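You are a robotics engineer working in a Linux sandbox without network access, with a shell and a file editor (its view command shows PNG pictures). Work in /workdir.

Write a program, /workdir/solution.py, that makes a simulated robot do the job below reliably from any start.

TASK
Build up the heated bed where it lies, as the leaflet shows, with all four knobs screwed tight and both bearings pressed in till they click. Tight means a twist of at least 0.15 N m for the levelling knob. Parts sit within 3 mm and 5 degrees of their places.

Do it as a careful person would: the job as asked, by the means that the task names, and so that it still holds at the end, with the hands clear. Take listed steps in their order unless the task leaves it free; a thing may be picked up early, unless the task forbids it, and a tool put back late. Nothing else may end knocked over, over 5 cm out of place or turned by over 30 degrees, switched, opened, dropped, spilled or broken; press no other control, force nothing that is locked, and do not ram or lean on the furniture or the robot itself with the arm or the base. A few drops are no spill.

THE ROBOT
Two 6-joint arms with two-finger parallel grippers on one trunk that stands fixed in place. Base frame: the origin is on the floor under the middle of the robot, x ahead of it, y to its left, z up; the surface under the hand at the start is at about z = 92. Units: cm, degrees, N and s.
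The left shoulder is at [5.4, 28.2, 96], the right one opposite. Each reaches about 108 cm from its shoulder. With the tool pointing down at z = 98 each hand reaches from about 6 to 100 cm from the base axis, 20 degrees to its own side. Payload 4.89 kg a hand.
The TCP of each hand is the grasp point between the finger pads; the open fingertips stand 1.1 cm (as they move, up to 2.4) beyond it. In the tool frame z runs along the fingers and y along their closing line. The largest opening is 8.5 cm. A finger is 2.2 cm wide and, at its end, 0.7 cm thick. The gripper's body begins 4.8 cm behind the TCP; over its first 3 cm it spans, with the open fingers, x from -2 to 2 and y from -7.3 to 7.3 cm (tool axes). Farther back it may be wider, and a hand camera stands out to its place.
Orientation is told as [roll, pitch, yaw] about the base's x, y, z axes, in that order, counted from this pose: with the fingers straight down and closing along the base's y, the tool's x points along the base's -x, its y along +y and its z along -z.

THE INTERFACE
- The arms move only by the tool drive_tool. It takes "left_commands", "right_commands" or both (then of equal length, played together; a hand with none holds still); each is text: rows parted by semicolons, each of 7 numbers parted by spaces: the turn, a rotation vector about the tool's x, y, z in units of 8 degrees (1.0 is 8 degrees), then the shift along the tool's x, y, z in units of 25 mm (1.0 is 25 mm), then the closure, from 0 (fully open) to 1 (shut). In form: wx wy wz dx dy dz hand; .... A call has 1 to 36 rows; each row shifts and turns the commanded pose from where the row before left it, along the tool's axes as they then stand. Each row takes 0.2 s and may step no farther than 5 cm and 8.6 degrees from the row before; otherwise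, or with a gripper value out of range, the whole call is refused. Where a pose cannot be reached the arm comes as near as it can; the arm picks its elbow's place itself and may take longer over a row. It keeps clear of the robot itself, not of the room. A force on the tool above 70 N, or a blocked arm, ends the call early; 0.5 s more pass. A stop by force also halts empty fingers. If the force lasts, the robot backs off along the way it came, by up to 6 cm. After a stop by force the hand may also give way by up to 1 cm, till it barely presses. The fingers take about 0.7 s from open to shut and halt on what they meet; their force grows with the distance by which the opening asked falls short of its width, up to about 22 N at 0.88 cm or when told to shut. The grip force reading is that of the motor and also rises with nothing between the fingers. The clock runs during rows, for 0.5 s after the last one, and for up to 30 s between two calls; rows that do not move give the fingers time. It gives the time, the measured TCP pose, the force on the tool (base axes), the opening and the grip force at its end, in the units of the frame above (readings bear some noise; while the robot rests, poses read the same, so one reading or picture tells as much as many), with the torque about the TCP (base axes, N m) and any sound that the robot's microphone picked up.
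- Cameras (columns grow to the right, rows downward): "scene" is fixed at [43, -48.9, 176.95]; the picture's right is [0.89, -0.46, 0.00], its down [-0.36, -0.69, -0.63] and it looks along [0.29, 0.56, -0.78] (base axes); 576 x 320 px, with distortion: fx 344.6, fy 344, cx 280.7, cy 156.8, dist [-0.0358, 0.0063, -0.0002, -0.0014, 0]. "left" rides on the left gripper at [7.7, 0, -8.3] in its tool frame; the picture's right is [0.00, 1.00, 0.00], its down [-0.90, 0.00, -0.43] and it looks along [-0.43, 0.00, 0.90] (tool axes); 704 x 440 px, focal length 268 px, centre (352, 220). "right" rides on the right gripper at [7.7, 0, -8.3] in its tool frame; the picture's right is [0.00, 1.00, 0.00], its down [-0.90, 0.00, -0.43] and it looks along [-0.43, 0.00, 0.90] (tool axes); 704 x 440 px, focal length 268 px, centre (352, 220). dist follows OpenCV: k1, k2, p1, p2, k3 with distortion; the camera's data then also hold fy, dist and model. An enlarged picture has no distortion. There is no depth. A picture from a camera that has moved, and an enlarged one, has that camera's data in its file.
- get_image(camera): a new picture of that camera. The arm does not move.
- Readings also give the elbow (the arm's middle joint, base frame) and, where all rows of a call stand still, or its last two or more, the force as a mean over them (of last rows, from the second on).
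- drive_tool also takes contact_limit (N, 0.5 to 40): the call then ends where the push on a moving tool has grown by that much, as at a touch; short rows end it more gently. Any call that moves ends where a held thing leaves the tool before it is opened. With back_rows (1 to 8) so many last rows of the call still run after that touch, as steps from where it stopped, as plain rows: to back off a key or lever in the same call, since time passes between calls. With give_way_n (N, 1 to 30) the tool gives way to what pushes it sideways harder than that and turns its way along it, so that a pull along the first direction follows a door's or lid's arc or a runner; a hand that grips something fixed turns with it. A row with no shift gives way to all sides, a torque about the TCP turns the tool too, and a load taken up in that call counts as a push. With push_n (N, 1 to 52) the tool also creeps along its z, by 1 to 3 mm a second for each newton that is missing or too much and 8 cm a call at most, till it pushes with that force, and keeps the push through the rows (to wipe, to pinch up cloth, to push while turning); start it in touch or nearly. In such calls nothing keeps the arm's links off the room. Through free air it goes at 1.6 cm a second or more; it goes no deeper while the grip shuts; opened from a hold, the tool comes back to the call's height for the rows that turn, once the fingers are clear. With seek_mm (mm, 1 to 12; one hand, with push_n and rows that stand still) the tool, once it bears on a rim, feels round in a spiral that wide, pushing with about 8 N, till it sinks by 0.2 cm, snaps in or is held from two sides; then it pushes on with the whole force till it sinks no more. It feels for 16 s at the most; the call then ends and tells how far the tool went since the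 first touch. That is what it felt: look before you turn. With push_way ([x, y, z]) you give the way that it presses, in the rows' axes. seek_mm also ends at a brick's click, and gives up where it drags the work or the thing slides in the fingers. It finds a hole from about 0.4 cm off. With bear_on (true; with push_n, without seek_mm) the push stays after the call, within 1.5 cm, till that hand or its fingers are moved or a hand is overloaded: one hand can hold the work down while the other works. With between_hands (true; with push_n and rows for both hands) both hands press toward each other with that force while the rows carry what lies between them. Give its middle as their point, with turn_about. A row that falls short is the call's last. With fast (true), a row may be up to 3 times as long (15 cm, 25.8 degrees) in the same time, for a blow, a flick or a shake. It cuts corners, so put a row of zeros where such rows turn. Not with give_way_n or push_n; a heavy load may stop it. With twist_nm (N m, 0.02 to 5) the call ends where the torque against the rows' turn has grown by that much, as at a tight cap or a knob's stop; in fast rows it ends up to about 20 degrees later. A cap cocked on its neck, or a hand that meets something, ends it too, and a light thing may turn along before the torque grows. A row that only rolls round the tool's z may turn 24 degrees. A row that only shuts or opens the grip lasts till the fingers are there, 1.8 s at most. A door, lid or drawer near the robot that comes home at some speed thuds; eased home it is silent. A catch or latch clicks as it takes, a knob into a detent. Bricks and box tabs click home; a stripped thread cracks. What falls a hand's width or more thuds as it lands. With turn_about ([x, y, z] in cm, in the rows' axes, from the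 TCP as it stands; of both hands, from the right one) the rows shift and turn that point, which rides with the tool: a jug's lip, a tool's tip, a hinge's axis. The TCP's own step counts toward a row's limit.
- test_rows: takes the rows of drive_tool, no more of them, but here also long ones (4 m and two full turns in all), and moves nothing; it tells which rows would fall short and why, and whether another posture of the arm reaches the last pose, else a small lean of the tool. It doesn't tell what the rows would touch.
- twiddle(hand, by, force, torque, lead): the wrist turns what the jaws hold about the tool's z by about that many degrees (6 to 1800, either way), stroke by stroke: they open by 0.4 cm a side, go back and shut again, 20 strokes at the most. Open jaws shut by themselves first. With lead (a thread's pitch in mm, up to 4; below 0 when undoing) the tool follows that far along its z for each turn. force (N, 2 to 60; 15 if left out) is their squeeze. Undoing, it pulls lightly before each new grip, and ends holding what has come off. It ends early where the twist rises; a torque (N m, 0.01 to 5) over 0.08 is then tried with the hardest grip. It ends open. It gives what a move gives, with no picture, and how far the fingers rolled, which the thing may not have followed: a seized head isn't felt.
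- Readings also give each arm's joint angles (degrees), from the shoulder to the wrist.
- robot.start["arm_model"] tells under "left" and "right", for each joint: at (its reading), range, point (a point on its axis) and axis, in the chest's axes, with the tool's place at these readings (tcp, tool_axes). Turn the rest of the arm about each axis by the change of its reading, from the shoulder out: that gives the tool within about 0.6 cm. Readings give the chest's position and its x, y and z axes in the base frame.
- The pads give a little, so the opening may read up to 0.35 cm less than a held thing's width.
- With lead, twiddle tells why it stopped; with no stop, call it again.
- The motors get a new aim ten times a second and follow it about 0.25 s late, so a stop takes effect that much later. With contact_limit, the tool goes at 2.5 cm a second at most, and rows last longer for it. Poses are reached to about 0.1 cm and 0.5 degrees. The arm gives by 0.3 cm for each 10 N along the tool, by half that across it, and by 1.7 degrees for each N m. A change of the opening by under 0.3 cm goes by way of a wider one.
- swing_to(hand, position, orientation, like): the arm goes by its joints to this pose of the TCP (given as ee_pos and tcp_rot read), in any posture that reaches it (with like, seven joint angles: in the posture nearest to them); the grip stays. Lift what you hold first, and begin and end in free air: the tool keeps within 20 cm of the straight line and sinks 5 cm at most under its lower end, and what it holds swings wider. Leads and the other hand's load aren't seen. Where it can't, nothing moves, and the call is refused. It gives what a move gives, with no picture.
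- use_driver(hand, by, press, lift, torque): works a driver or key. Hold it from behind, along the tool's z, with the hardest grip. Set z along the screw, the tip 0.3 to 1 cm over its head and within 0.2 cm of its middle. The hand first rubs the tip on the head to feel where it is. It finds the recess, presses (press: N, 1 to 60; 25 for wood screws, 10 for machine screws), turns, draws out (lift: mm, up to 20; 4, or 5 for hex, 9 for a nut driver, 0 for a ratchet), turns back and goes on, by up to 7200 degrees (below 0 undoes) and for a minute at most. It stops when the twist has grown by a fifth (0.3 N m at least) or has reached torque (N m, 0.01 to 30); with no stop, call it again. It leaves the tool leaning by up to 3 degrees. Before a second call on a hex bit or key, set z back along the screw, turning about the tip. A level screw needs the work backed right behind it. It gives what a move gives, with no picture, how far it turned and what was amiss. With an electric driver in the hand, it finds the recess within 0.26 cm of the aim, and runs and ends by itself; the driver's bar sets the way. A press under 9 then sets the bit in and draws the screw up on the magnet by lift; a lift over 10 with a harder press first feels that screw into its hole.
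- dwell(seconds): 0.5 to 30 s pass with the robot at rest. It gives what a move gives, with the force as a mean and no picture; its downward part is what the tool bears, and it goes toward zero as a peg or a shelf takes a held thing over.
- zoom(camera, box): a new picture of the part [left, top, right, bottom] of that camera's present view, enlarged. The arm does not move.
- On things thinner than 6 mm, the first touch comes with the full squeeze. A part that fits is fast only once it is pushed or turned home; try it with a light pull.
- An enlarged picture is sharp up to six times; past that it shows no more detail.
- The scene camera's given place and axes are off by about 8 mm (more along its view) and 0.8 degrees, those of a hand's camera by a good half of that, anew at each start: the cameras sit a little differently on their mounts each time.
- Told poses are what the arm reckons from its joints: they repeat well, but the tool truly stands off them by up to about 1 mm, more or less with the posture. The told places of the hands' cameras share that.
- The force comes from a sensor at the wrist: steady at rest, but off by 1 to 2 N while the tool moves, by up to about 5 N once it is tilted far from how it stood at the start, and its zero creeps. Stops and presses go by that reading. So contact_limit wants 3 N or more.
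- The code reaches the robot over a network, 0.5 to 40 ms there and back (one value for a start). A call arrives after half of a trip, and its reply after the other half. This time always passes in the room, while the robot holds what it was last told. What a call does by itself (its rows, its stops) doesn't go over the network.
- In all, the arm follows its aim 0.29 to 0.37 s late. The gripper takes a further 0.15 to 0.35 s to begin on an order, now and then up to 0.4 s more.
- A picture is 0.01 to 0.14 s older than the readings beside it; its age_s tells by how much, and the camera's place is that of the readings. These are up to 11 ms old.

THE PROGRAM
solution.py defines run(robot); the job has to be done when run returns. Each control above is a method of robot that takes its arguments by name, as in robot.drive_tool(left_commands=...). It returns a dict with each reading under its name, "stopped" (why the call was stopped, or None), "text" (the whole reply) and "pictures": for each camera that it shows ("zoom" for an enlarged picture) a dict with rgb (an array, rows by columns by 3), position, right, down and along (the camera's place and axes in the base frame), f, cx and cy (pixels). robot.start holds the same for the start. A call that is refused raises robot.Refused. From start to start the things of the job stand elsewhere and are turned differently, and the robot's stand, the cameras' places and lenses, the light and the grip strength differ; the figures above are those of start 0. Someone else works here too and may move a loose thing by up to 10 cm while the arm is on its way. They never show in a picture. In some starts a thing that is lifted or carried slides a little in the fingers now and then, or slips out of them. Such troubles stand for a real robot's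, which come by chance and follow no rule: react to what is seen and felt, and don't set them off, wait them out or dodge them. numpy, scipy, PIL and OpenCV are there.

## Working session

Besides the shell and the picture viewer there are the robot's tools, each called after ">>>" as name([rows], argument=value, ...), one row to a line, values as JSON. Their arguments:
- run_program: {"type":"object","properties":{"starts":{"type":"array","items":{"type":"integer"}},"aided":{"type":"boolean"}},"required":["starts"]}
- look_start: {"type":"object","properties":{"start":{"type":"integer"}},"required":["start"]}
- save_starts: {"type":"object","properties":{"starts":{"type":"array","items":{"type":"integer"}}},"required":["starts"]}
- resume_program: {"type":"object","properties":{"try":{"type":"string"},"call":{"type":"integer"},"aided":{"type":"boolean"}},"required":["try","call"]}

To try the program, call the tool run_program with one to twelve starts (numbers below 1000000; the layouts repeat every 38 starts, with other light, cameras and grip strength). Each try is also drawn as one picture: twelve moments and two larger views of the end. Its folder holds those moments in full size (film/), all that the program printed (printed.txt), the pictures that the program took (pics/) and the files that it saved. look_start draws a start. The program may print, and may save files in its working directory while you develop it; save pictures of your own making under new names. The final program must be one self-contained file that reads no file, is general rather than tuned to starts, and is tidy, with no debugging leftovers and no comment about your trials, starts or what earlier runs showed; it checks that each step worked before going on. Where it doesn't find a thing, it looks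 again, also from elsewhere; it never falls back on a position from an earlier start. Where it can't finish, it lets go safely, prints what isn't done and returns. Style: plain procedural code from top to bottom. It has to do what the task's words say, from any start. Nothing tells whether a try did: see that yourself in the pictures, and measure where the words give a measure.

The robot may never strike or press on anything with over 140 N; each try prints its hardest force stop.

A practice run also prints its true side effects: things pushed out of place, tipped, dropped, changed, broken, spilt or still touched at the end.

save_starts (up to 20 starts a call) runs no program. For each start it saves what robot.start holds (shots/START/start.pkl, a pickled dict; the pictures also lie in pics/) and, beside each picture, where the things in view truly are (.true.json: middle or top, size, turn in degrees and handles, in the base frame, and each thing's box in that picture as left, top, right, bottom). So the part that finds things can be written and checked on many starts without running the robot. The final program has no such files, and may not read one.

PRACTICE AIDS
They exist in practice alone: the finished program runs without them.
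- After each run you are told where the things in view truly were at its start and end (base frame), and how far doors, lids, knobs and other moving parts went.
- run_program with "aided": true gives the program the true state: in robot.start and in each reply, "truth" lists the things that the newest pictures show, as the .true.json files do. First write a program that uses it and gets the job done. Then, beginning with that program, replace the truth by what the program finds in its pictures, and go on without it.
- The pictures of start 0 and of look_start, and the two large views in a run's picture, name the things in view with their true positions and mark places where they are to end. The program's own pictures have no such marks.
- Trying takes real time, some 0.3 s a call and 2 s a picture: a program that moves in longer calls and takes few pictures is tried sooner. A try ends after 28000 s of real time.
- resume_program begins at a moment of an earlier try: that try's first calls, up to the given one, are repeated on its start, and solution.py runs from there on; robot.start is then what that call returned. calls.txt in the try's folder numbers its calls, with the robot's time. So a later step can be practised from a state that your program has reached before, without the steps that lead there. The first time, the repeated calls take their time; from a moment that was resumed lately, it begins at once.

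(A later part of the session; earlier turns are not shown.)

>>> run_program(starts=[202,205,207,212,213,214,217,220,222,224,226,227], aided=true)

```text
start 202: the program ran to its end; ended at 929 s after 515 calls; force stops 0; side effects: none; picture: runs/021_start202/film.png
truly, at the start (base frame, cm): cable bracket middle [87.0, 55.5, 92.8], turned -127.0 degrees; short spacer middle [99.8, -18.2, 92.7], turned 112.0 degrees; long spacer middle [70.8, -23.2, 92.9], turned 111.0 degrees; long spacer middle [62.8, -2.0, 92.9], turned 112.0 degrees; long spacer middle [88.4, 1.7, 93.8], turned 88.0 degrees; carriage plate middle [86.1, 34.9, 93.9], turned -3.0 degrees; levelling knob middle [86.3, -16.8, 93.6], turned 172.0 degrees; levelling knob middle [75.9, -4.9, 93.6], turned 159.0 degrees; levelling knob middle [63.6, -8.0, 92.9], turned -79.0 degrees; levelling knob middle [78.5, -21.7, 92.7], turned -87.0 degrees; linear bearing middle [77.2, 46.0, 93.6], turned -90.0 degrees; linear bearing middle [84.2, 46.0, 93.6], turned -90.0 degrees; heated bed middle [79.3, 15.0, 94.5], turned -90.0 degrees; bed kit board middle [79.3, 15.0, 92.6], turned -90.0 degrees
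truly, at the end (base frame, cm): cable bracket middle [86.0, 20.4, 94.0], turned -90.0 degrees; short spacer middle [84.9, 20.3, 94.3], turned 123.0 degrees; long spacer middle [84.8, 9.4, 94.1], turned 155.0 degrees; long spacer middle [73.8, 20.4, 94.1], turned 142.0 degrees; long spacer middle [73.9, 9.4, 94.1], turned 91.0 degrees; carriage plate middle [79.4, 14.9, 96.0], turned -90.0 degrees; levelling knob middle [73.8, 9.4, 96.5], turned 161.0 degrees; levelling knob middle [73.8, 20.4, 96.5], turned 126.0 degrees; levelling knob middle [84.8, 20.4, 96.5], turned -123.0 degrees; levelling knob middle [84.8, 9.4, 96.5], turned 143.0 degrees; linear bearing middle [82.5, 14.9, 96.1], turned -90.0 degrees; linear bearing middle [76.3, 14.9, 96.1], turned 90.0 degrees
drop cable br [-5. 10.  4.]
Setback: the cable bracket is not in the fingers.
drop long spa [2. 7. 4.]
Setback: the long spacer is not in the fingers.
drop levellin [ 2. -6.  5.]
Setback: the levelling knob is not in the fingers.
drag True
drag True
drop linear b [1. 5. 4.]
Setback: the linear bearing is not in the fingers.
drop linear b [ 6. -2.  4.]
Setback: the linear bearing is not in the fingers.
drag True
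The bed is built up: four knobs tight, both bearings clicked in.
sim 929 real 1496 calls 515

start 205: the program ran to its end; ended at 781 s after 464 calls; force stops 0; side effects: none; picture: runs/021_start205/film.png
truly, at the start (base frame, cm): cable bracket middle [96.4, 37.8, 92.8], turned -133.0 degrees; short spacer middle [87.1, 3.9, 93.6], turned -93.0 degrees; long spacer middle [60.4, -31.8, 92.8], turned 176.0 degrees; long spacer middle [60.9, 13.7, 93.8], turned 148.0 degrees; long spacer middle [62.6, -12.7, 93.8], turned -115.0 degrees; carriage plate middle [79.4, 23.7, 93.9], turned 169.0 degrees; levelling knob middle [73.5, -30.5, 93.4], turned -145.0 degrees; levelling knob middle [59.0, 9.2, 93.2], turned 158.0 degrees; levelling knob middle [68.8, -7.2, 93.6], turned 179.0 degrees; levelling knob middle [58.4, -12.1, 92.9], turned -85.0 degrees; linear bearing middle [72.2, 36.0, 93.6], turned -90.0 degrees; linear bearing middle [79.2, 36.0, 93.6], turned -90.0 degrees; heated bed middle [74.3, 5.0, 94.5], turned -90.0 degrees; bed kit board middle [74.3, 5.0, 92.6], turned -90.0 degrees
truly, at the end (base frame, cm): cable bracket middle [80.9, 10.6, 94.0], turned -90.0 degrees; short spacer middle [79.7, 10.6, 94.3], turned -91.0 degrees; long spacer middle [79.7, -0.4, 94.1], turned -32.0 degrees; long spacer middle [68.7, 10.5, 94.1], turned 144.0 degrees; long spacer middle [68.7, -0.4, 94.1], turned -106.0 degrees; carriage plate middle [74.2, 5.1, 96.0], turned 90.0 degrees; levelling knob middle [79.7, -0.4, 96.5], turned -70.0 degrees; levelling knob middle [79.7, 10.6, 96.5], turned 108.0 degrees; levelling knob middle [68.7, -0.4, 96.5], turned 137.0 degrees; levelling knob middle [68.7, 10.6, 96.5], turned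 -82.0 degrees; linear bearing middle [77.3, 5.1, 96.1], turned -90.0 degrees; linear bearing middle [71.1, 5.1, 96.1], turned -90.0 degrees
drop linear b [ 6. -5.  5.]
drop linear b [ 9. -3.  4.]
Setback: the linear bearing is not in the fingers.
The bed is built up: four knobs tight, both bearings clicked in.
sim 781 real 1312 calls 464

start 207: the program ran to its end; ended at 1272 s after 787 calls; force stops 0; side effects: none; picture: runs/021_start207/film.png
truly, at the start (base frame, cm): cable bracket middle [58.2, 4.4, 92.8], turned -3.0 degrees; short spacer middle [55.0, -18.5, 92.7], turned 36.0 degrees; long spacer middle [97.8, -25.2, 92.9], turned -114.0 degrees; long spacer middle [67.2, -30.1, 93.8], turned 178.0 degrees; long spacer middle [82.1, -12.6, 93.8], turned -51.0 degrees; carriage plate middle [77.3, 19.0, 93.9], turned -86.0 degrees; levelling knob middle [62.4, -21.4, 93.6], turned -80.0 degrees; levelling knob middle [76.7, -34.1, 93.6], turned 41.0 degrees; levelling knob middle [59.2, -5.9, 93.3], turned -7.0 degrees; levelling knob middle [83.9, -31.0, 93.6], turned -25.0 degrees; linear bearing middle [72.2, 31.0, 93.6], turned -90.0 degrees; linear bearing middle [79.2, 31.0, 93.6], turned -90.0 degrees
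truly, at the end (base frame, cm): cable bracket middle [81.0, 5.4, 94.0], turned -90.0 degrees; long spacer middle [68.8, 5.3, 94.1], turned -120.0 degrees; long spacer middle [68.7, -5.7, 94.1], turned -34.0 degrees; carriage plate middle [74.3, -0.1, 96.0], turned -90.0 degrees; levelling knob middle [79.7, -5.6, 96.5], turned -117.0 degrees; levelling knob middle [79.7, 5.4, 96.5], turned 28.0 degrees; levelling knob middle [68.7, -5.6, 96.5], turned -103.0 degrees; levelling knob middle [68.7, 5.4, 96.5], turned -37.0 degrees; linear bearing middle [71.2, -0.1, 96.1], turned -91.0 degrees; linear bearing middle [77.4, -0.1, 96.1], turned -90.0 degrees
drop long spa [-7.  7.  4.]
Setback: the long spacer is not in the fingers.
Setback: the long spacer has moved.
drop levellin [ 1. -5.  4.]
Setback: the levelling knob is not in the fingers.
drag True
drag True
drag True
drag True
drag True
Setback: the levelling knob would not lie well.
drag True
drop linear b [-5. 10.  5.]
Setback: the linear bearing is not in the fingers.
drop linear b [ 1. 10.  5.]
Setback: the linear bearing is not in the fingers.
The bed is built up: four knobs tight, both bearings clicked in.
sim 1272 real 2384 calls 787

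start 212: the program ran to its end; ended at 1529 s after 922 calls; force stops 0; side effects: none; picture: runs/021_start212/film.png
truly, at the start (base frame, cm): cable bracket middle [78.1, 25.2, 93.7], turned -154.0 degrees; short spacer middle [73.3, -24.0, 93.6], turned -65.0 degrees; long spacer middle [90.2, -34.3, 93.8], turned 155.0 degrees; long spacer middle [67.8, -3.9, 92.8], turned -93.0 degrees; long spacer middle [80.3, -32.1, 93.8], turned 97.0 degrees; carriage plate middle [87.3, 14.0, 93.9], turned -86.0 degrees; levelling knob middle [69.1, -38.9, 93.2], turned 50.0 degrees; levelling knob middle [97.1, -30.7, 93.6], turned 159.0 degrees; levelling knob middle [89.8, -17.9, 93.6], turned 31.0 degrees; levelling knob middle [84.4, -36.5, 93.6], turned 176.0 degrees; linear bearing middle [82.2, 26.0, 93.6], turned -90.0 degrees; linear bearing middle [89.2, 26.0, 93.6], turned -90.0 degrees
truly, at the end (base frame, cm): cable bracket middle [91.0, 0.4, 94.0], turned -91.0 degrees; short spacer middle [89.8, 0.4, 94.3], turned -60.0 degrees; long spacer middle [89.8, -10.6, 94.1], turned 173.0 degrees; long spacer middle [78.8, -10.6, 94.1], turned -81.0 degrees; long spacer middle [78.8, 0.4, 94.1], turned 110.0 degrees; carriage plate middle [84.4, -5.1, 96.0], turned -90.0 degrees; levelling knob middle [89.9, 0.4, 96.5], turned 17.0 degrees; levelling knob middle [78.9, -10.6, 96.5], turned 55.0 degrees; levelling knob middle [78.9, 0.4, 96.5], turned 4.0 degrees; levelling knob middle [89.9, -10.6, 96.5], turned 160.0 degrees; linear bearing middle [81.3, -5.1, 96.1], turned -90.0 degrees; linear bearing middle [87.5, -5.1, 96.1], turned -91.0 degrees
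drop cable br [-8. -9.  4.]
Setback: the cable bracket is not in the fingers.
Setback: the short spacer is not in the fingers.
drop carriage [-0.  2.  5.]
Setback: the carriage plate is not in the fingers.
Setback: the levelling knob is not in the fingers.
drop levellin [4. 5. 4.]
Setback: the levelling knob is not in the fingers.
drop levellin [6. 3. 4.]
Setback: the levelling knob is not in the fingers.
drop linear b [8. 9. 5.]
Setback: the linear bearing is not in the fingers.
drag True
drag True
drag True
drag True
drag True
Setback: the linear bearing would not lie well.
drag True
drag True
drag True
drop linear b [4. 1. 4.]
Setback: the linear bearing is not in the fingers.
The bed is built up: four knobs tight, both bearings clicked in.
sim 1529 real 2508 calls 922

start 213: the program ran to its end; ended at 932 s after 524 calls; force stops 0; side effects: none; picture: runs/021_start213/film.png
truly, at the start (base frame, cm): cable bracket middle [53.5, 21.3, 93.4], turned 63.0 degrees; short spacer middle [81.4, -8.7, 93.6], turned 7.0 degrees; long spacer middle [86.1, -23.2, 92.9], turned -41.0 degrees; long spacer middle [75.9, -28.7, 93.8], turned -90.0 degrees; long spacer middle [53.4, -28.2, 92.8], turned 99.0 degrees; carriage plate middle [69.6, 24.3, 93.9], turned -74.0 degrees; levelling knob middle [57.6, 16.3, 93.6], turned -172.0 degrees; levelling knob middle [53.8, -8.2, 92.9], turned 162.0 degrees; levelling knob middle [74.1, -17.3, 93.6], turned -101.0 degrees; levelling knob middle [80.3, -25.3, 93.6], turned -141.0 degrees; linear bearing middle [67.2, 36.0, 93.6], turned -90.0 degrees; linear bearing middle [74.2, 36.0, 93.6], turned -90.0 degrees; heated bed middle [69.3, 5.0, 94.5], turned -90.0 degrees; bed kit board middle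 [69.3, 5.0, 92.6], turned -90.0 degrees
truly, at the end (base frame, cm): cable bracket middle [76.0, 10.4, 94.0], turned -90.0 degrees; short spacer middle [74.8, 10.3, 94.3], turned 9.0 degrees; long spacer middle [63.8, 10.3, 94.1], turned -14.0 degrees; long spacer middle [63.8, -0.7, 94.1], turned -61.0 degrees; long spacer middle [74.8, -0.6, 94.1], turned -175.0 degrees; carriage plate middle [69.3, 4.8, 96.0], turned -90.0 degrees; levelling knob middle [74.8, -0.6, 96.5], turned 126.0 degrees; levelling knob middle [63.8, 10.4, 96.5], turned 167.0 degrees; levelling knob middle [63.8, -0.6, 96.5], turned -169.0 degrees; levelling knob middle [74.8, 10.4, 96.5], turned 176.0 degrees; linear bearing middle [72.4, 4.8, 96.1], turned -90.0 degrees; linear bearing middle [66.2, 4.8, 96.1], turned -90.0 degrees
drop cable br [-5. -9.  4.]
Setback: the cable bracket is not in the fingers.
drop carriage [-11.  -0.   4.]
Setback: the carriage plate is not in the fingers.
drop levellin [-10.  12.   5.]
Setback: the levelling knob is not in the fingers.
drop levellin [7. 5. 5.]
Setback: the levelling knob is not in the fingers.
drop levellin [ 4. -8.  5.]
Setback: the levelling knob is not in the fingers.
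drop linear b [-10.  -9.   5.]
Setback: the linear bearing is not in the fingers.
The bed is built up: four knobs tight, both bearings clicked in.
sim 932 real 1534 calls 524

start 214: the program ran to its end; ended at 1137 s after 685 calls; force stops 0; side effects: none; picture: runs/021_start214/film.png
truly, at the start (base frame, cm): cable bracket middle [84.3, 47.4, 92.8], turned 93.0 degrees; short spacer middle [56.8, 8.5, 92.7], turned 137.0 degrees; long spacer middle [77.3, -4.2, 93.8], turned 56.0 degrees; long spacer middle [73.6, -16.8, 93.8], turned -58.0 degrees; long spacer middle [58.5, -23.2, 92.8], turned 86.0 degrees; carriage plate middle [77.3, 29.0, 93.9], turned -86.0 degrees; levelling knob middle [54.7, 23.0, 92.7], turned -92.0 degrees; levelling knob middle [89.5, -21.3, 93.2], turned 52.0 degrees; levelling knob middle [60.7, -19.2, 93.6], turned 174.0 degrees; levelling knob middle [82.1, -21.4, 93.6], turned -96.0 degrees; linear bearing middle [72.2, 41.0, 93.6], turned -90.0 degrees; linear bearing middle [79.2, 41.0, 93.6], turned -90.0 degrees; heated bed middle [74.3, 10.0, 94.5], turned -90.0 degrees; bed kit board middle [74.3, 10.0, 92.6], turned -90.0 degrees
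truly, at the end (base frame, cm): cable bracket middle [80.9, 15.7, 94.0], turned -89.0 degrees; short spacer middle [79.8, 15.7, 94.3], turned 153.0 degrees; long spacer middle [79.9, 4.6, 94.1], turned 57.0 degrees; long spacer middle [68.9, 4.4, 94.1], turned -44.0 degrees; long spacer middle [68.7, 15.5, 94.1], turned -127.0 degrees; carriage plate middle [74.3, 10.0, 96.0], turned -89.0 degrees; levelling knob middle [79.7, 15.6, 96.5], turned -126.0 degrees; levelling knob middle [79.9, 4.6, 96.5], turned 39.0 degrees; levelling knob middle [68.7, 15.4, 96.5], turned 162.0 degrees; levelling knob middle [68.9, 4.4, 96.5], turned -132.0 degrees; linear bearing middle [89.6, 9.8, 92.8], turned -90.0 degrees; linear bearing middle [77.4, 10.0, 96.1], turned -89.0 degrees
drop long spa [ 0. -7.  4.]
Setback: the long spacer is not in the fingers.
drop levellin [-0. -0.  5.]
Setback: the levelling knob is not in the fingers.
drop linear b [ 9. -0.  5.]
Setback: the linear bearing is not in the fingers.
drag False
Setback: no hand can take the linear bearing as it lies.
drag False
Setback: no hand can take the linear bearing as it lies.
drag False
Setback: no hand can take the linear bearing as it lies.
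drag False
Setback: no hand can take the linear bearing as it lies.
drag False
Setback: no hand can take the linear bearing as it lies.
drag False
Setback: no hand can take the linear bearing as it lies.
drag False
Setback: no hand can take the linear bearing as it lies.
drag False
Setback: no hand can take the linear bearing as it lies.
Stopped: no hand can take the linear bearing as it lies. Not fitted: linear bearing.
sim 1137 real 1994 calls 685

start 217: the program ran to its end; ended at 944 s after 530 calls; force stops 0; side effects: none; picture: runs/021_start217/film.png
truly, at the start (base frame, cm): cable bracket middle [75.2, -12.9, 93.7], turned 15.0 degrees; short spacer middle [77.3, -37.4, 92.7], turned 18.0 degrees; long spacer middle [69.1, -36.6, 92.8], turned 174.0 degrees; long spacer middle [79.6, -14.4, 93.8], turned -34.0 degrees; long spacer middle [66.0, -24.0, 93.8], turned -75.0 degrees; carriage plate middle [77.3, 19.0, 93.9], turned -86.0 degrees; levelling knob middle [62.6, -11.9, 93.6], turned 119.0 degrees; levelling knob middle [77.2, -28.7, 93.6], turned -167.0 degrees; levelling knob middle [60.2, 1.0, 93.6], turned 25.0 degrees; levelling knob middle [82.5, -34.7, 93.6], turned 88.0 degrees; linear bearing middle [72.2, 31.0, 93.6], turned -90.0 degrees; linear bearing middle [79.2, 31.0, 93.6], turned -90.0 degrees
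truly, at the end (base frame, cm): cable bracket middle [81.0, 5.5, 94.0], turned -90.0 degrees; short spacer middle [79.9, 5.5, 94.3], turned 103.0 degrees; long spacer middle [68.9, -5.6, 94.1], turned 126.0 degrees; long spacer middle [79.9, -5.6, 94.1], turned -24.0 degrees; long spacer middle [68.9, 5.4, 94.1], turned -44.0 degrees; carriage plate middle [74.4, -0.1, 96.0], turned -90.0 degrees; levelling knob middle [79.9, -5.5, 96.5], turned 146.0 degrees; levelling knob middle [68.8, 5.4, 96.5], turned -180.0 degrees; levelling knob middle [68.9, -5.6, 96.5], turned -17.0 degrees; levelling knob middle [79.8, 5.5, 96.5], turned 77.0 degrees; linear bearing middle [77.5, -0.1, 96.1], turned -90.0 degrees; linear bearing middle [71.3, -0.1, 96.1], turned -90.0 degrees
drop cable br [11. -8.  5.]
Setback: the cable bracket is not in the fingers.
Setback: the carriage plate is not in the fingers.
drop levellin [ 0. -4.  4.]
Setback: the levelling knob is not in the fingers.
drag True
drop linear b [7. 1. 4.]
Setback: the linear bearing is not in the fingers.
drag True
drop linear b [-3. -3.  5.]
Setback: the linear bearing is not in the fingers.
drag True
The bed is built up: four knobs tight, both bearings clicked in.
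sim 944 real 1581 calls 530

start 220: the program ran to its end; ended at 1238 s after 861 calls; force stops 0; side effects: none; picture: runs/021_start220/film.png
truly, at the start (base frame, cm): cable bracket middle [73.4, 33.6, 93.7], turned -56.0 degrees; short spacer middle [68.4, -14.4, 92.8], turned -89.0 degrees; long spacer middle [73.7, -1.9, 93.8], turned 84.0 degrees; long spacer middle [81.1, -22.9, 92.9], turned -11.0 degrees; long spacer middle [72.4, 8.3, 93.8], turned -24.0 degrees; carriage plate middle [87.3, 34.0, 93.9], turned -86.0 degrees; levelling knob middle [70.8, 24.9, 93.6], turned -148.0 degrees; levelling knob middle [96.0, -9.5, 93.6], turned -142.0 degrees; levelling knob middle [66.7, 8.3, 92.7], turned -104.0 degrees; levelling knob middle [97.9, -19.0, 93.6], turned -33.0 degrees; linear bearing middle [82.2, 46.0, 93.6], turned -90.0 degrees; linear bearing middle [89.2, 46.0, 93.6], turned -90.0 degrees
truly, at the end (base frame, cm): cable bracket middle [90.9, 20.5, 94.0], turned -90.0 degrees; short spacer middle [89.8, 20.5, 94.3], turned -106.0 degrees; long spacer middle [78.7, 20.6, 94.1], turned 109.0 degrees; long spacer middle [89.8, 9.5, 94.1], turned 59.0 degrees; long spacer middle [78.7, 9.5, 94.1], turned -28.0 degrees; carriage plate middle [84.3, 15.1, 96.0], turned -90.0 degrees; levelling knob middle [78.8, 20.5, 96.5], turned 115.0 degrees; levelling knob middle [89.8, 20.6, 96.5], turned -75.0 degrees; levelling knob middle [78.8, 9.5, 96.5], turned -131.0 degrees; levelling knob middle [89.8, 9.6, 96.5], turned 8.0 degrees; linear bearing middle [87.4, 15.1, 96.1], turned -90.0 degrees; linear bearing middle [81.2, 15.1, 96.1], turned -89.0 degrees
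drop cable br [-7. -2.  4.]
Setback: the cable bracket is not in the fingers.
drop long spa [  1. -11.   4.]
Setback: the long spacer is not in the fingers.
drop levellin [-6.  3.  4.]
Setback: the levelling knob is not in the fingers.
drop levellin [1. 5. 5.]
Setback: the levelling knob is not in the fingers.
drag True
drop levellin [ 0. -5.  5.]
Setback: the levelling knob is not in the fingers.
drag True
drop linear b [-6.  6.  5.]
Setback: the linear bearing is not in the fingers.
Setback: the linear bearing is not in the fingers.
The bed is built up: four knobs tight, both bearings clicked in.
sim 1238 real 2277 calls 861

start 222: the program ran to its end; ended at 904 s after 517 calls; force stops 0; side effects: none; picture: runs/021_start222/film.png
truly, at the start (base frame, cm): cable bracket middle [81.7, 42.0, 92.8], turned -74.0 degrees; short spacer middle [52.6, -4.9, 92.7], turned -52.0 degrees; long spacer middle [58.4, -23.8, 93.8], turned 149.0 degrees; long spacer middle [57.8, 9.7, 93.8], turned 159.0 degrees; long spacer middle [69.2, -25.9, 93.8], turned -118.0 degrees; carriage plate middle [60.4, 23.4, 93.9], turned 18.0 degrees; levelling knob middle [60.9, -30.7, 93.3], turned 101.0 degrees; levelling knob middle [57.1, -17.7, 93.6], turned 29.0 degrees; levelling knob middle [92.5, -21.6, 92.7], turned -174.0 degrees; levelling knob middle [73.6, -25.0, 93.6], turned 171.0 degrees; linear bearing middle [67.2, 36.0, 93.6], turned -90.0 degrees; linear bearing middle [74.2, 36.0, 93.6], turned -90.0 degrees; heated bed middle [69.3, 5.0, 94.5], turned -90.0 degrees; bed kit board middle [69.3, 5.0, 92.6], turned -90.0 degrees
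truly, at the end (base frame, cm): cable bracket middle [76.0, 10.3, 94.0], turned -90.0 degrees; short spacer middle [74.9, 10.3, 94.3], turned -43.0 degrees; long spacer middle [63.7, -0.5, 94.1], turned 171.0 degrees; long spacer middle [63.9, 10.6, 94.1], turned 159.0 degrees; long spacer middle [74.7, -0.6, 94.1], turned -105.0 degrees; carriage plate middle [69.4, 5.0, 96.0], turned 89.0 degrees; levelling knob middle [74.9, 10.4, 96.5], turned -157.0 degrees; levelling knob middle [74.7, -0.6, 96.5], turned -12.0 degrees; levelling knob middle [63.7, -0.4, 96.5], turned 127.0 degrees; levelling knob middle [63.9, 10.6, 96.5], turned 179.0 degrees; linear bearing middle [72.5, 4.9, 96.1], turned -91.0 degrees; linear bearing middle [66.3, 5.0, 96.1], turned -91.0 degrees
drop cable br [11. -5.  4.]
Setback: the cable bracket is not in the fingers.
drop carriage [-1. -8.  5.]
Setback: the carriage plate is not in the fingers.
drop levellin [7. 2. 5.]
Setback: the levelling knob is not in the fingers.
drop levellin [9. 0. 5.]
Setback: the levelling knob is not in the fingers.
drop levellin [ -3. -10.   5.]
Setback: the levelling knob is not in the fingers.
drop linear b [11. -2.  5.]
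Setback: the linear bearing is not in the fingers.
drop linear b [ 3. 10.  5.]
Setback: the linear bearing is not in the fingers.
The bed is built up: four knobs tight, both bearings clicked in.
sim 904 real 1479 calls 517

start 224: the program ran to its end; ended at 945 s after 574 calls; force stops 0; side effects: none; picture: runs/021_start224/film.png
truly, at the start (base frame, cm): cable bracket middle [89.3, 44.3, 92.8], turned -112.0 degrees; short spacer middle [67.0, -20.5, 93.6], turned -35.0 degrees; long spacer middle [86.4, -8.2, 93.8], turned -102.0 degrees; long spacer middle [85.9, -32.2, 92.8], turned -1.0 degrees; long spacer middle [66.0, 5.1, 93.8], turned -113.0 degrees; carriage plate middle [82.3, 24.0, 93.9], turned -86.0 degrees; levelling knob middle [77.6, -13.5, 93.6], turned -99.0 degrees; levelling knob middle [69.9, -26.4, 93.6], turned -30.0 degrees; levelling knob middle [86.2, -20.0, 93.6], turned -107.0 degrees; levelling knob middle [61.7, -8.2, 92.7], turned 154.0 degrees; linear bearing middle [77.2, 36.0, 93.6], turned -90.0 degrees; linear bearing middle [84.2, 36.0, 93.6], turned -90.0 degrees
truly, at the end (base frame, cm): cable bracket middle [85.6, 10.0, 94.1], turned -93.0 degrees; short spacer middle [84.4, 10.1, 94.4], turned 18.0 degrees; long spacer middle [72.8, -0.2, 94.5], turned -124.0 degrees; long spacer middle [73.4, 10.8, 94.3], turned -112.0 degrees; carriage plate middle [78.6, 5.0, 96.3], turned -93.0 degrees; levelling knob middle [72.8, -0.2, 96.8], turned -139.0 degrees; levelling knob middle [84.5, 10.1, 96.5], turned -38.0 degrees; levelling knob middle [83.8, -0.9, 96.7], turned -122.0 degrees; levelling knob middle [73.5, 10.8, 96.7], turned -158.0 degrees; linear bearing middle [81.7,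 4.8, 96.2], turned 86.0 degrees; linear bearing middle [75.5, 5.2, 96.3], turned -93.0 degrees
drop short sp [-5. 11.  4.]
Setback: the short spacer is not in the fingers.
drop long spa [ 1. -2.  4.]
Setback: the long spacer is not in the fingers.
drop long spa [-1. -5.  4.]
Setback: the long spacer is not in the fingers.
drop levellin [ 4. -2.  5.]
Setback: the levelling knob is not in the fingers.
drop linear b [4. 2. 5.]
Setback: the linear bearing is not in the fingers.
drop linear b [ 1. -3.  4.]
Setback: the linear bearing is not in the fingers.
The bed is built up: four knobs tight, both bearings clicked in.
sim 945 real 1575 calls 574

start 226: the program ran to its end; ended at 774 s after 451 calls; force stops 0; side effects: none; picture: runs/021_start226/film.png
truly, at the start (base frame, cm): cable bracket middle [58.3, 37.0, 93.7], turned -121.0 degrees; short spacer middle [59.0, 12.1, 93.6], turned 133.0 degrees; long spacer middle [71.8, -19.7, 93.8], turned -109.0 degrees; long spacer middle [81.2, 0.7, 93.8], turned -34.0 degrees; long spacer middle [53.2, -13.2, 92.9], turned 112.0 degrees; carriage plate middle [74.9, 26.8, 93.9], turned 80.0 degrees; levelling knob middle [94.6, -17.0, 92.7], turned -33.0 degrees; levelling knob middle [68.8, -5.0, 93.6], turned -2.0 degrees; levelling knob middle [57.5, -3.0, 93.6], turned -175.0 degrees; levelling knob middle [51.2, -3.4, 92.7], turned -167.0 degrees; linear bearing middle [67.2, 41.0, 93.6], turned -90.0 degrees; linear bearing middle [74.2, 41.0, 93.6], turned -90.0 degrees; heated bed middle [69.3, 10.0, 94.5], turned -90.0 degrees; bed kit board middle [69.3, 10.0, 92.6], turned -90.0 degrees; print bed leaflet middle [94.2, 10.0, 105.3], turned -90.0 degrees
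truly, at the end (base frame, cm): cable bracket middle [76.0, 15.6, 94.0], turned -90.0 degrees; short spacer middle [74.8, 15.6, 94.3], turned 166.0 degrees; long spacer middle [74.8, 4.6, 94.1], turned -57.0 degrees; long spacer middle [63.7, 15.5, 94.1], turned -24.0 degrees; long spacer middle [63.8, 4.6, 94.1], turned 145.0 degrees; carriage plate middle [69.3, 10.0, 96.0], turned 90.0 degrees; levelling knob middle [63.8, 4.5, 96.5], turned -100.0 degrees; levelling knob middle [63.8, 15.5, 96.5], turned -32.0 degrees; levelling knob middle [74.8, 4.5, 96.5], turned 145.0 degrees; levelling knob middle [74.8, 15.5, 96.5], turned -178.0 degrees; linear bearing middle [72.4, 10.0, 96.1], turned 90.0 degrees; linear bearing middle [66.2, 10.0, 96.1], turned -90.0 degrees
Setback: the short spacer is not in the fingers.
drop long spa [  8. -11.   4.]
Setback: the long spacer is not in the fingers.
Setback: the carriage plate has moved.
drop carriage [-9. -3.  4.]
Setback: the carriage plate is not in the fingers.
drop linear b [ 4. -6.  5.]
Setback: the linear bearing is not in the fingers.
drop linear b [11. -6.  5.]
Setback: the linear bearing is not in the fingers.
The bed is built up: four knobs tight, both bearings clicked in.
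sim 774 real 1329 calls 451

start 227: the program ran to its end; ended at 953 s after 547 calls; force stops 0; side effects: none; picture: runs/021_start227/film.png
truly, at the start (base frame, cm): cable bracket middle [61.7, 14.6, 92.8], turned -44.0 degrees; short spacer middle [91.1, -13.6, 93.6], turned 20.0 degrees; long spacer middle [79.6, -22.8, 93.8], turned 112.0 degrees; long spacer middle [62.7, -13.4, 92.9], turned -173.0 degrees; long spacer middle [60.7, -17.1, 92.9], turned -111.0 degrees; carriage plate middle [82.3, 19.0, 93.9], turned -86.0 degrees; levelling knob middle [63.7, -27.5, 92.9], turned 137.0 degrees; levelling knob middle [85.0, -30.5, 93.6], turned 5.0 degrees; levelling knob middle [67.2, -35.8, 93.2], turned -68.0 degrees; levelling knob middle [94.5, -33.5, 93.2], turned -95.0 degrees; linear bearing middle [77.2, 31.0, 93.6], turned -90.0 degrees; linear bearing middle [84.2, 31.0, 93.6], turned -90.0 degrees
truly, at the end (base frame, cm): cable bracket middle [86.0, 5.3, 94.0], turned -90.0 degrees; short spacer middle [84.9, 5.3, 94.3], turned 27.0 degrees; long spacer middle [73.8, -5.6, 94.1], turned 107.0 degrees; long spacer middle [73.9, 5.4, 94.1], turned 179.0 degrees; long spacer middle [84.8, -5.6, 94.1], turned -136.0 degrees; carriage plate middle [79.4, -0.1, 96.0], turned -91.0 degrees; levelling knob middle [73.9, 5.4, 96.5], turned 116.0 degrees; levelling knob middle [73.8, -5.6, 96.5], turned -26.0 degrees; levelling knob middle [84.8, -5.6, 96.5], turned 83.0 degrees; levelling knob middle [84.9, 5.4, 96.5], turned -108.0 degrees; linear bearing middle [76.3, -0.1, 96.1], turned -91.0 degrees; linear bearing middle [82.5, -0.1, 96.1], turned -91.0 degrees
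drop cable br [5. 4. 4.]
Setback: the cable bracket is not in the fingers.
drop long spa [1. 1. 4.]
Setback: the long spacer is not in the fingers.
drop long spa [2. 0. 4.]
Setback: the long spacer is not in the fingers.
drop long spa [9. 2. 4.]
Setback: the long spacer is not in the fingers.
drop levellin [-7. -8.  5.]
Setback: the levelling knob is not in the fingers.
drop levellin [ 8. -6.  4.]
Setback: the levelling knob is not in the fingers.
Setback: the levelling knob is not in the fingers.
drop linear b [-3. -7.  5.]
Setback: the linear bearing is not in the fingers.
drop linear b [ 6. -3.  5.]
Setback: the linear bearing is not in the fingers.
The bed is built up: four knobs tight, both bearings clicked in.
sim 953 real 1612 calls 547
```

```bash
cd /workdir; ls runs | tail -3; grep -v "identify" runs/021_start224/log.txt | cut -c1-190 | sed -n 1,140p
```

```text
021_start224
021_start226
021_start227
     4 c4 bed [79.39  5.31 93.2 ] 0.87
    42 c27 calib left [79.35  5.04 93.2 ] -0.05 [-0.33 -0.12  0.14] 0.83
    42 c27 calib right [79.3   5.03 93.2 ] -0.05 [-0.31  0.15  0.87] 0.89
    42 c27 leaflet {'left': np.float64(24.0), 'right': np.float64(-18.0)}
    64 c48    examine linear b 0.83 true [ 0.02 -0.02 -0.04] 11 at [77.22 35.98 93.56] lean 0.90
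    74 c52    examine linear b 0.86 true [0.   0.03 0.  ] 11 at [84.2  36.03 93.6 ] lean 0.73
    84 c56    examine cable br 0.87 true [ 0.02 -0.02  0.03] 0 at [89.32 44.28 92.83] lean 1.10
    84 c56 survey car[82 24]0.79 lev[ 86 -20]0.92 lev[ 70 -26]0.92 lev[ 77 -13]0.90 lev[62 -8]0.89 lon[ 86 -32]0.96 lon[87 -8]0.97 lon[66  5]0.97 sho[ 67 -21]0.97 lin[77 36]1.00 cab[89 44]1.
    94 c60    examine cable br 0.89 true [-0.01 -0.01  0.05] 0 at [89.29 44.29 92.85] lean 1.02
    94 c60 plan cable bracket direct left 1.45 tilt 10 10
   100 c62    over cable br 0.90 true [ 0.02 -0.    0.  ] 0 d [0.03 0.01 0.  ] [-0.   -0.   -0.37]
   104 c65    took cable bracket left w 1.60 off [-0.01  0.01 -0.09]
   110 c68    held cable br 0.88 true [ 0.02  0.04 -0.01] 0 SHIFT [ 0.03 -0.07 -0.04] d [ 0.01 -0.03 -0.03] [ 0.03 -0.71 -0.06]
   110 c69    bed heated b 0.84 d [ 0.03 -0.04 -0.  ] [0.   0.   0.12]
   115 c71    lowered 0.05 [-0.4, 1.1, 1.3]
   119 c74    seated cable br 0.84 true [-0.04  0.06  0.1 ] 0 d [-0.02 -0.02  0.1 ] [-0.04  0.01 -0.07]
   119 c74 DONE cable bracket
   130 c79    examine short sp 0.95 true [0.   0.01 0.06] 0 at [ 67.   -20.49  93.66] lean 1.08
   130 c79 plan short spacer direct left 0.75 tilt 10 10
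   140 c82    over short sp 0.96 true [0.05 0.02 0.  ] 0 d [ 0.05  0.01 -0.  ] [-0. -0.  0.]
   146 c87    took short spacer left w 1.56 off [ 0.03 -0.05 -0.03]
   155 c91 INJECTED drop short spacer bed xy [-4.61 10.67  3.98]
   155 c91 trouble the short spacer is not in the fingers
   164 c96    examine short sp 0.91 true [0.02 0.01 0.06] 0 at [74.62 15.51 93.66] lean 1.56
   164 c96 plan short spacer direct left 0.47 tilt 0 0
   167 c98    over short sp 0.96 true [ 0.07 -0.01  0.  ] 0 d [ 0.06 -0.02 -0.  ] [ 0. -0. -0.]
   173 c103    took short spacer left w 1.56 off [-0.05  0.    0.09]
   177 c106    held short sp 0.93 true [ 0.06  0.01 -0.  ] 0 SHIFT [ 0.01 -0.05 -0.08] d [-0.05 -0.03 -0.08] [-0.02 -0.53 -0.  ]
   177 c107    bed heated b 0.84 d [ 0.04 -0.    0.  ] [-0.    0.    0.01]
   184 c111    lowered 0.04 [-0.1, 0.1, 0.5]
   187 c114    seated short sp 0.78 true [ 0.13  0.02 -0.08] 0 d [-0.01 -0.03 -0.08] [ 0.32 -0.11  0.02]
   187 c114 DONE short spacer
   195 c118    examine long spa 0.92 true [ 0.06  0.   -0.03] 0 at [66.06  5.1  93.77] lean 1.74
   195 c118 plan long spacer direct left 0.00 tilt 0 0
   198 c120    over long spa 0.96 true [0.03 0.02 0.  ] 0 d [-0.03  0.02 -0.  ] [-0. -0.  0.]
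   205 c125    took long spacer left w 1.60 off [0.   0.01 0.03]
   209 c128    held long spa 0.94 true [0.06 0.04 0.05] 0 SHIFT [ 0.02 -0.08  0.01] d [-0.03 -0.02 -0.04] [-0.01 -0.61 -0.  ]
   209 c129    bed heated b 0.90 d [-0.    0.03 -0.  ] [ 0.   -0.   -0.08]
   215 c132    lowered 0.01 [0.1, 0.2, 0.6]
   218 c135    seated long spa 0.86 true [-0.    0.08  0.08] 0 d [-0.02  0.01  0.08] [ 0.16 -0.16  0.01]
   218 c135 DONE long spacer
   230 c140    examine long spa 0.94 true [0.   0.01 0.08] 0 at [86.4  -8.19 93.88] lean 1.32
   230 c140 plan long spacer direct right 0.72 tilt 0 0
   234 c142    over long spa 0.97 true [0.05 0.04 0.  ] 0 d [ 0.05  0.02 -0.  ] [-0. -0.  0.]
   240 c147    took long spacer right w 1.60 off [-0.03  0.01  0.02]
   247 c151 INJECTED drop long spacer bed xy [ 1.15 -1.78  3.9 ]
   247 c151 trouble the long spacer is not in the fingers
   254 c156    examine long spa 0.91 true [-0.02  0.07  0.05] 0 at [80.58  2.67 94.15] lean 1.27
   254 c156 plan long spacer direct left 0.01 tilt 0 0
   264 c159    over long spa 0.96 true [-0.    0.07  0.05] 0 d [0.02 0.   0.  ] [ 0. -0.  0.]
   270 c164    took long spacer left w 1.56 off [-0.03 -0.06  0.05]
   273 c167    held long spa 0.95 true [ 0.03 -0.   -0.  ] 2 SHIFT [ 0.01 -0.02 -0.04] d [-0.02 -0.01 -0.04] [-0.06 -0.48 -0.  ]
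   273 c168    bed heated b 0.90 d [-0.05  0.05  0.  ] [ 0.   -0.    0.14]
   281 c172    lowered 0.03 [-0.1, 0.4, 0.7]
   284 c175    seated long spa 0.83 true [ 0.1   0.06 -0.  ] 0 d [-0.01  0.04 -0.  ] [ 0.21 -0.29  0.14]
   284 c175 DONE long spacer
   296 c180    examine long spa 0.95 true [0.   0.03 0.01] 90 at [ 85.9  -32.17  92.81] lean 89.76
   296 c180 plan long spacer aside right 11.08 tilt 20 -60
   304 c182    over long spa 0.96 true [-0.05 -0.02  0.  ] 90 d [-0.05 -0.05  0.  ] [0. 0. 0.]
   310 c187    took long spacer right w 1.56 off [-0.02  0.04 -0.02]
   322 c191    set down [-0.17 -0.14 -0.04] [1.7, 0.6, 0.7]
   334 c197    examine long spa 0.95 at [58.53  0.08 92.94] lean 0.41
   334 c197 plan long spacer direct right 0.73 tilt 10 10
   338 c199    over long spa 0.97 d [0.02 0.01 0.  ] [ 0. -0.  0.]
   345 c204    took long spacer right w 1.52 off [-0.02 -0.01  0.01]
   353 c208 INJECTED drop long spacer bed xy [-1.37 -5.29  3.88]
   353 c208 trouble the long spacer is not in the fingers
   361 c213    examine long spa 0.83 true [0.05 0.03 0.03] 180 at [78.05 -0.77 94.13] lean 0.56
   361 c213 plan long spacer direct right 0.73 tilt 10 10
   366 c215    over long spa 0.91 true [0.06 0.02 0.03] 180 d [ 0.01 -0.01  0.  ] [ 0. -0. -0.]
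   372 c220    took long spacer right w 1.56 off [-0.02 -0.01 -0.03]
   375 c223    held long spa 0.94 true [0.05 0.07 0.04] 179 SHIFT [ 0.03 -0.08 -0.05] d [-0.04 -0.02 -0.07] [-0.01 -0.22  0.  ]
   375 c224    bed heated b 0.83 d [-0.   -0.02  0.  ] [ 0.   -0.   -0.17]
   381 c226    lowered 0.06 [-0.4, -0.2, 1.3]
   384 c229    seated long spa 0.86 true [ 0.09  0.09 -0.04] 180 d [-0.02  0.   -0.04] [-0.04 -0.32 -0.11]
   384 c229 DONE long spacer
   396 c234    examine carriage 0.84 true [0.05 0.02 0.05] 0 at [82.35 24.02 93.95] lean 0.40
   396 c234 plan carriage plate direct left 0.04 tilt 0 0
   401 c236    over carriage 0.86 true [0.05 0.02 0.05] 0 d [-0.  0.  0.] [ 0.   -0.    0.01]
   407 c240    took carriage plate left w 3.20 off [ 0.06  0.   -0.01]
   411 c243    held carriage 0.84 true [0.01 0.02 0.03] 0 SHIFT [ 0.04 -0.03 -0.02] d [ 0.03 -0.01 -0.04] [ 0.01 -0.25 -0.18]
   411 c244    bed heated b 0.93 d [ 0.03 -0.02  0.  ] [0.   0.   0.14]
   415 c246    lowered 0.05 [0.3, 0.2, 0.3]
   418 c249    seated carriage 0.88 true [0.03 0.02 0.14] 0 d [-0.02 -0.02  0.09] [ 0.   -0.13 -0.  ]
   418 c249 DONE carriage plate
   430 c254    examine levellin 0.91 true [-0.03  0.02  0.08] 0 at [ 77.57 -13.48  93.68] lean 2.12
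   430 c254 plan levelling knob direct right 0.05 tilt 0 0
   434 c256    over levellin 0.87 true [0.03 0.03 0.  ] 0 d [0.07 0.01 0.  ] [0. 0. 0.]
   441 c261    took levelling knob right w 3.35 off [ 0.03 -0.04  0.  ]
   445 c264    held levellin 0.85 true [0.03 0.08 0.04] 1 SHIFT [ 0.05 -0.05 -0.01] d [-0.01  0.   -0.05] [ 0.01  0.11 -0.  ]
   445 c265    bed heated b 0.73 d [-0.02  0.    0.  ] [ 0.    0.   -0.26]
   450 c269    lowered -0.01 [-0.6, 0.6, 3.2]
   456 c273    seated levellin 0.73 true [-0.01 -0.01  0.05] 0 d [-0.02 -0.05  0.05] [ 0.16  0.1  -0.09]
   456 c273 DONE levelling knob
   462 c277    examine levellin 0.91 true [0.01 0.06 0.04] 0 at [61.71 -8.14 92.74] lean 0.91
   462 c277 plan levelling knob direct left 0.05 tilt 0 0
   471 c280    over levellin 0.87 true [0.05 0.06 0.  ] 0 d [ 0.04 -0.01  0.  ] [-0.  0. -0.]
   476 c284    took levelling knob left w 3.35 off [ 0.   -0.02  0.04]
   485 c288 INJECTED drop levelling knob bed xy [ 3.72 -2.38  4.55]
   485 c288 trouble the levelling knob is not in the fingers
   494 c293    examine levellin 0.23 true [0.99 2.25 0.38] 180 at [81.59  0.75 94.28] lean 37.24
   497 c296 survey lev[ 86 -20]0.92 lev[ 70 -26]0.92 lin[77 36]1.00 lin[84 36]1.00 lev[82 -2]0.76
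   505 c300    examine levellin 0.69 true [ 0.18 -0.07  0.23] 180 at [80.78 -1.57 94.13] lean 160.30
   508 c302    examine levellin 0.67 true [ 0.21 -0.06  0.27] 180 at [80.81 -1.56 94.17] lean 159.99
   508 c302 plan levelling knob aside left 32.32 tilt 15 -57
   515 c304    over levellin 0.72 true [ 0.04  0.03 -0.07] 180 d [-0.09  0.03  0.  ] [-0.  0. -0.]
   521 c309    took levelling knob left w 3.28 off [-0.    0.02  0.  ]
   530 c313    set down [0.06 0.05 0.04] [-1.3, 1.1, -0.4]
   540 c319    examine levellin 0.84 true [ 0.09 -0.02 -0.04] 90 at [57.59 -0.62 93.66] lean 91.00
   540 c319 plan levelling knob aside left 9.26 tilt 30 -60
   548 c321    over levellin 0.85 true [ 0.07 -0.04 -0.08] 90 d [-0.02 -0.02  0.  ] [ 0. -0.  0.]
   555 c326    took levelling knob left w 3.28 off [ 0.06  0.02 -0.05]
   565 c330    set down [ 0.04 -0.05 -0.04] [-0.8, 0.3, -0.8]
   575 c336    examine levellin 0.91 true [-0.02  0.06  0.05] 0 at [57.58 -0.04 92.75] lean 1.23
   575 c336 plan levelling knob direct left 0.06 tilt 0 0
   579 c338    over levellin 0.89 true [0.   0.02 0.  ] 0 d [ 0.02 -0.04  0.  ] [ 0.  0. -0.]
   586 c343    took levelling knob left w 3.24 off [-0.01 -0.02  0.01]
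   590 c346    held levellin 0.88 true [0.06 0.09 0.05] 0 SHIFT [ 0.04 -0.12 -0.01] d [-0.02 -0.02 -0.06] [-0.01  0.69 -0.  ]
   590 c347    bed heated b 0.90 d [ 0.05 -0.03 -0.  ] [0.  0.  0.3]
   596 c351    lowered 0.02 [-0.1, 0.6, 0.1]
   602 c355    seated levellin 0.86 true [ 0.09  0.03 -0.03] 0 d [-0.03 -0.02 -0.04] [ 0.32 -0.04  0.04]
   602 c355 DONE levelling knob
   613 c360    examine levellin 0.90 true [-0.    0.02  0.07] 0 at [ 86.2  -19.98  93.67] lean 2.09
   613 c360 plan levelling knob direct right 0.81 tilt 10 10
   617 c362    over levellin 0.87 true [0.04 0.03 0.  ] 0 d [0.05 0.01 0.  ] [-0.  0.  0.]
   624 c367    took levelling knob right w 3.35 off [ 0.02 -0.04  0.03]
   629 c370    held levellin 0.79 true [-0.01  0.13 -0.  ] 1 SHIFT [ 0.08 -0.09 -0.02] d [-0.  0. -0.] [ 0.01  0.31 -0.  ]
   629 c371    bed heated b 0.89 d [-0.13 -0.01  0.  ] [0.   0.   0.14]
   634 c375    lowered -0.06 [0.2, -0.3, 2.6]
   640 c379    seated levellin 0.75 true [0.03 0.05 0.01] 0 d [-0.   -0.05  0.01] [0.24 0.29 0.13]
   640 c379 DONE levelling knob
   647 c383    examine levellin 0.90 true [0.01 0.02 0.06] 0 at [ 69.91 -26.38  93.66] lean 1.73
   647 c383 plan levelling knob direct left 1.59 tilt 15 15
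   656 c386    over levellin 0.90 true [0.07 0.02 0.  ] 0 d [ 0.06 -0.    0.  ] [ 0.  0. -0.]
   663 c391    took levelling knob left w 3.24 off [-0.02 -0.05  0.02]
   669 c394    held levellin 0.80 true [0.1  0.1  0.02] 1 SHIFT [ 0.1  -0.12 -0.03] d [-0.01 -0.02 -0.03] [ 0.    0.48 -0.  ]
   669 c395    bed heated b 0.84 d [ 0.02 -0.08  0.  ] [-0.    0.   -0.22]
   672 c397    lowered -0.03 [-0.2, 1.8, 1.2]
   678 c401    seated levellin 0.81 true [ 0.06  0.06 -0.04] 0 d [-0.02 -0.02 -0.04] [0.28 0.1  0.  ]
   678 c401 DONE levelling knob
```

View /workdir/runs/021_start224/film.png

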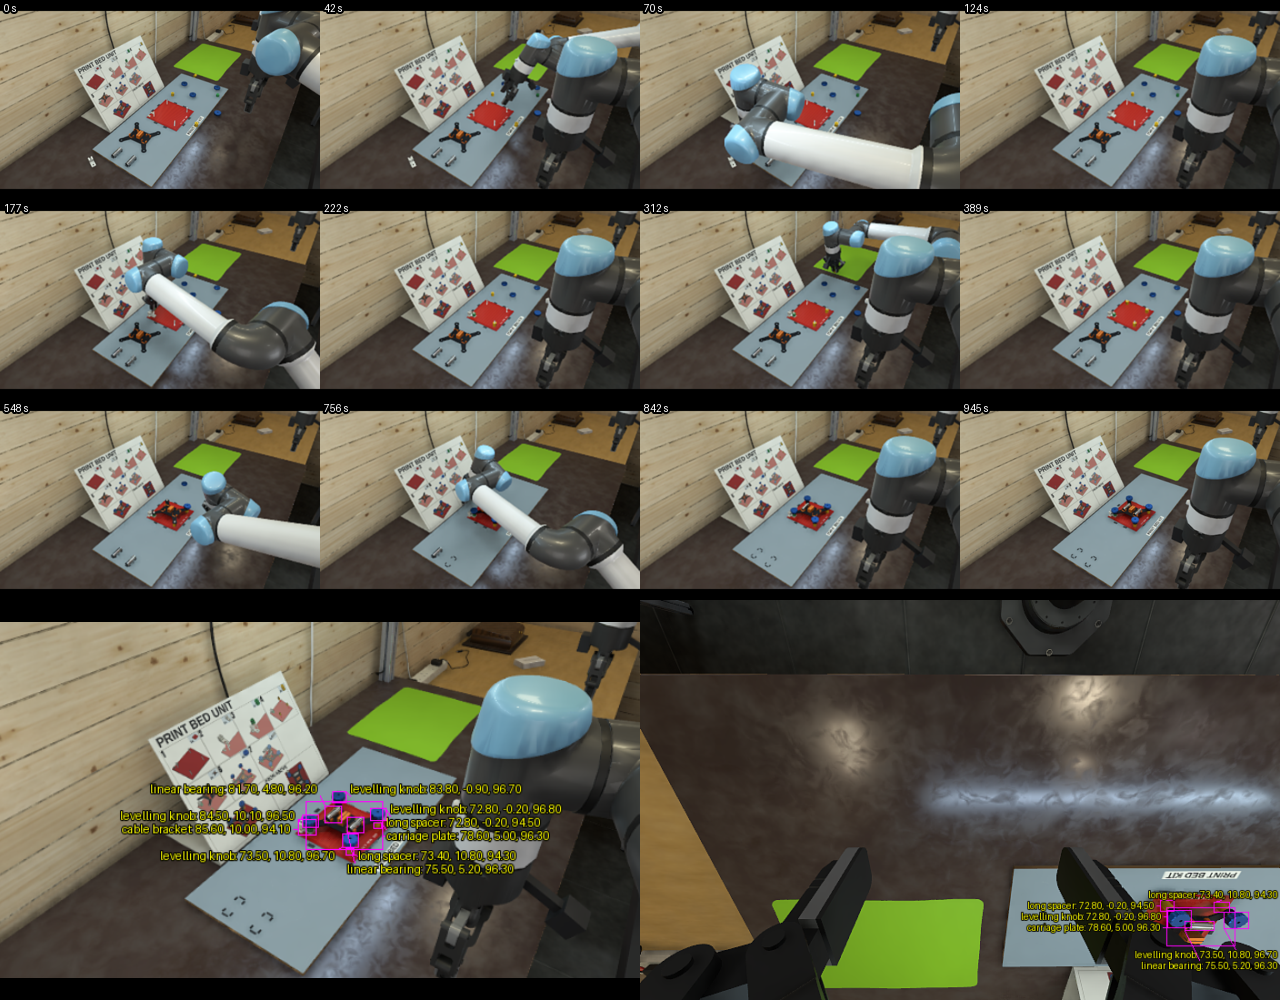

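```bash
cd /workdir; grep -v "identify" runs/021_start224/log.txt | cut -c1-200 | sed -n 141,230p
```

```text
   685 c405    examine linear b 0.85 true [-0.    0.02 -0.01] 11 at [77.2  36.02 93.59] lean 1.59
   685 c405 plan linear bearing direct left 0.04 tilt 0 0
   690 c407    over linear b 0.87 true [-0.01 -0.01  0.05] 11 d [-0.01 -0.01 -0.  ] [ 0.    0.   -0.05]
   695 c411    took linear bearing left w 4.49 off [-0.02 -0.03 -0.07]
   704 c415 INJECTED drop linear bearing bed xy [3.54 2.34 4.52]
   704 c415 trouble the linear bearing is not in the fingers
   714 c420    examine linear b 0.22 true [-14.08   3.81   7.32] 178 at [ 80.22   7.11 100.82] lean 8.64
   738 c447    examine linear b 0.85 true [0.   0.12 0.02] 178 at [94.3   3.42 93.52] lean 0.61
   738 c447 survey lin[84 36]1.00 lin[94  3]1.00
   747 c451    examine linear b 0.85 true [ 0.01  0.09 -0.  ] 178 at [94.31  3.39 93.5 ] lean 0.82
   747 c451 plan linear bearing direct left 3.89 tilt 20 20
   751 c453    over linear b 0.85 true [-0.16  0.1   0.15] 178 d [-0.16  0.01 -0.  ] [-0.   -0.   -0.05]
   758 c458    took linear bearing left w 4.49 off [ 0.02 -0.01  0.05]
   762 c461    held linear b 0.92 true [-0.11  0.07  0.12] 178 SHIFT [-0.1  -0.08  0.21] d [-0.04 -0.    0.06] [ 0.03  0.04 -0.11]
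   762 c462    bed carriage 0.89 true [0.01 0.01 0.05] 0 d [-0.05  0.    0.  ] [-0.   -0.    0.09]
   765 c466    HEARD snap
   768 c466    pressed 0.12 snap [-2.8, 4.3, 7.5]
   772 c469    seated linear b 0.88 true [-0.1   0.03  0.06] 178 d [ 0.   -0.03  0.11] [ 0.06  0.04 -0.01]
   772 c469 DONE linear bearing
   780 c473    examine linear b 0.88 true [ 0.01  0.02 -0.02] 11 at [84.21 36.02 93.58] lean 0.66
   780 c473 plan linear bearing direct left 0.04 tilt 0 0
   784 c475    over linear b 0.81 true [-0.02 -0.02  0.05] 11 d [-0.03 -0.04 -0.  ] [-0.  -0.  -0.1]
   791 c480    took linear bearing left w 4.49 off [-0.    0.05 -0.06]
   801 c484 INJECTED drop linear bearing bed xy [ 0.76 -2.54  4.48]
   801 c484 trouble the linear bearing is not in the fingers
   810 c489    examine linear b 0.24 true [-4.03 -2.4   4.25] 178 at [ 78.37   2.5  100.35] lean 3.71
   852 c529    examine linear b 0.82 true [ 0.04  0.07 -0.01] 124 at [75.84 -2.13 93.89] lean 2.67
   852 c529 survey lin[76 -2]1.00
   861 c533    examine linear b 0.83 true [0.03 0.09 0.04] 124 at [75.83 -2.11 93.94] lean 1.94
   861 c533 plan linear bearing aside left 13.13 tilt 0 0
   872 c536    over linear b 0.82 true [0.04 0.09 0.06] 124 d [ 0.02 -0.01  0.  ] [-0.   -0.   -0.17]
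   876 c539    took linear bearing left w 1.48 off [-0.04  0.01 -0.01]
   884 c543    set down [-0.07  0.09  0.31] [0.3, 0.4, -0.3]
   894 c549    examine linear b 0.85 true [0.09 0.01 0.03] 124 at [58.69  0.01 92.73] lean 0.73
   894 c549 plan linear bearing direct right 0.16 tilt 0 0
   904 c552    over linear b 0.96 true [0.06 0.06 0.05] 124 d [-0.04  0.05 -0.  ] [ 0.    0.   -0.24]
   908 c555    took linear bearing right w 4.49 off [ 0.   -0.03  0.02]
   913 c558    held linear b 0.95 true [0.01 0.03 0.04] 124 SHIFT [ 0.01 -0.03  0.03] d [ 0.01  0.   -0.01] [-0.02  0.05  0.06]
   913 c559    bed carriage 0.13 true [ 0.57  0.03 -0.25] 1 d [-0.05  0.12 -0.  ] [-0.   0.  -0.7]
   913 c559    BED MOVED [-0.48  0.09  0.  ] 0.61
   916 c563    HEARD snap
   920 c563    pressed 0.31 snap [-3.4, -2.4, 10.1]
   923 c566    seated linear b 0.90 true [0.05 0.03 0.07] 124 d [ 0.   -0.01  0.31] [0.03 0.   0.1 ]
   939 c572    pressed home 0.17 snap [-1.4, 1.2, 16.5]
   941 c573 DONE linear bearing
```

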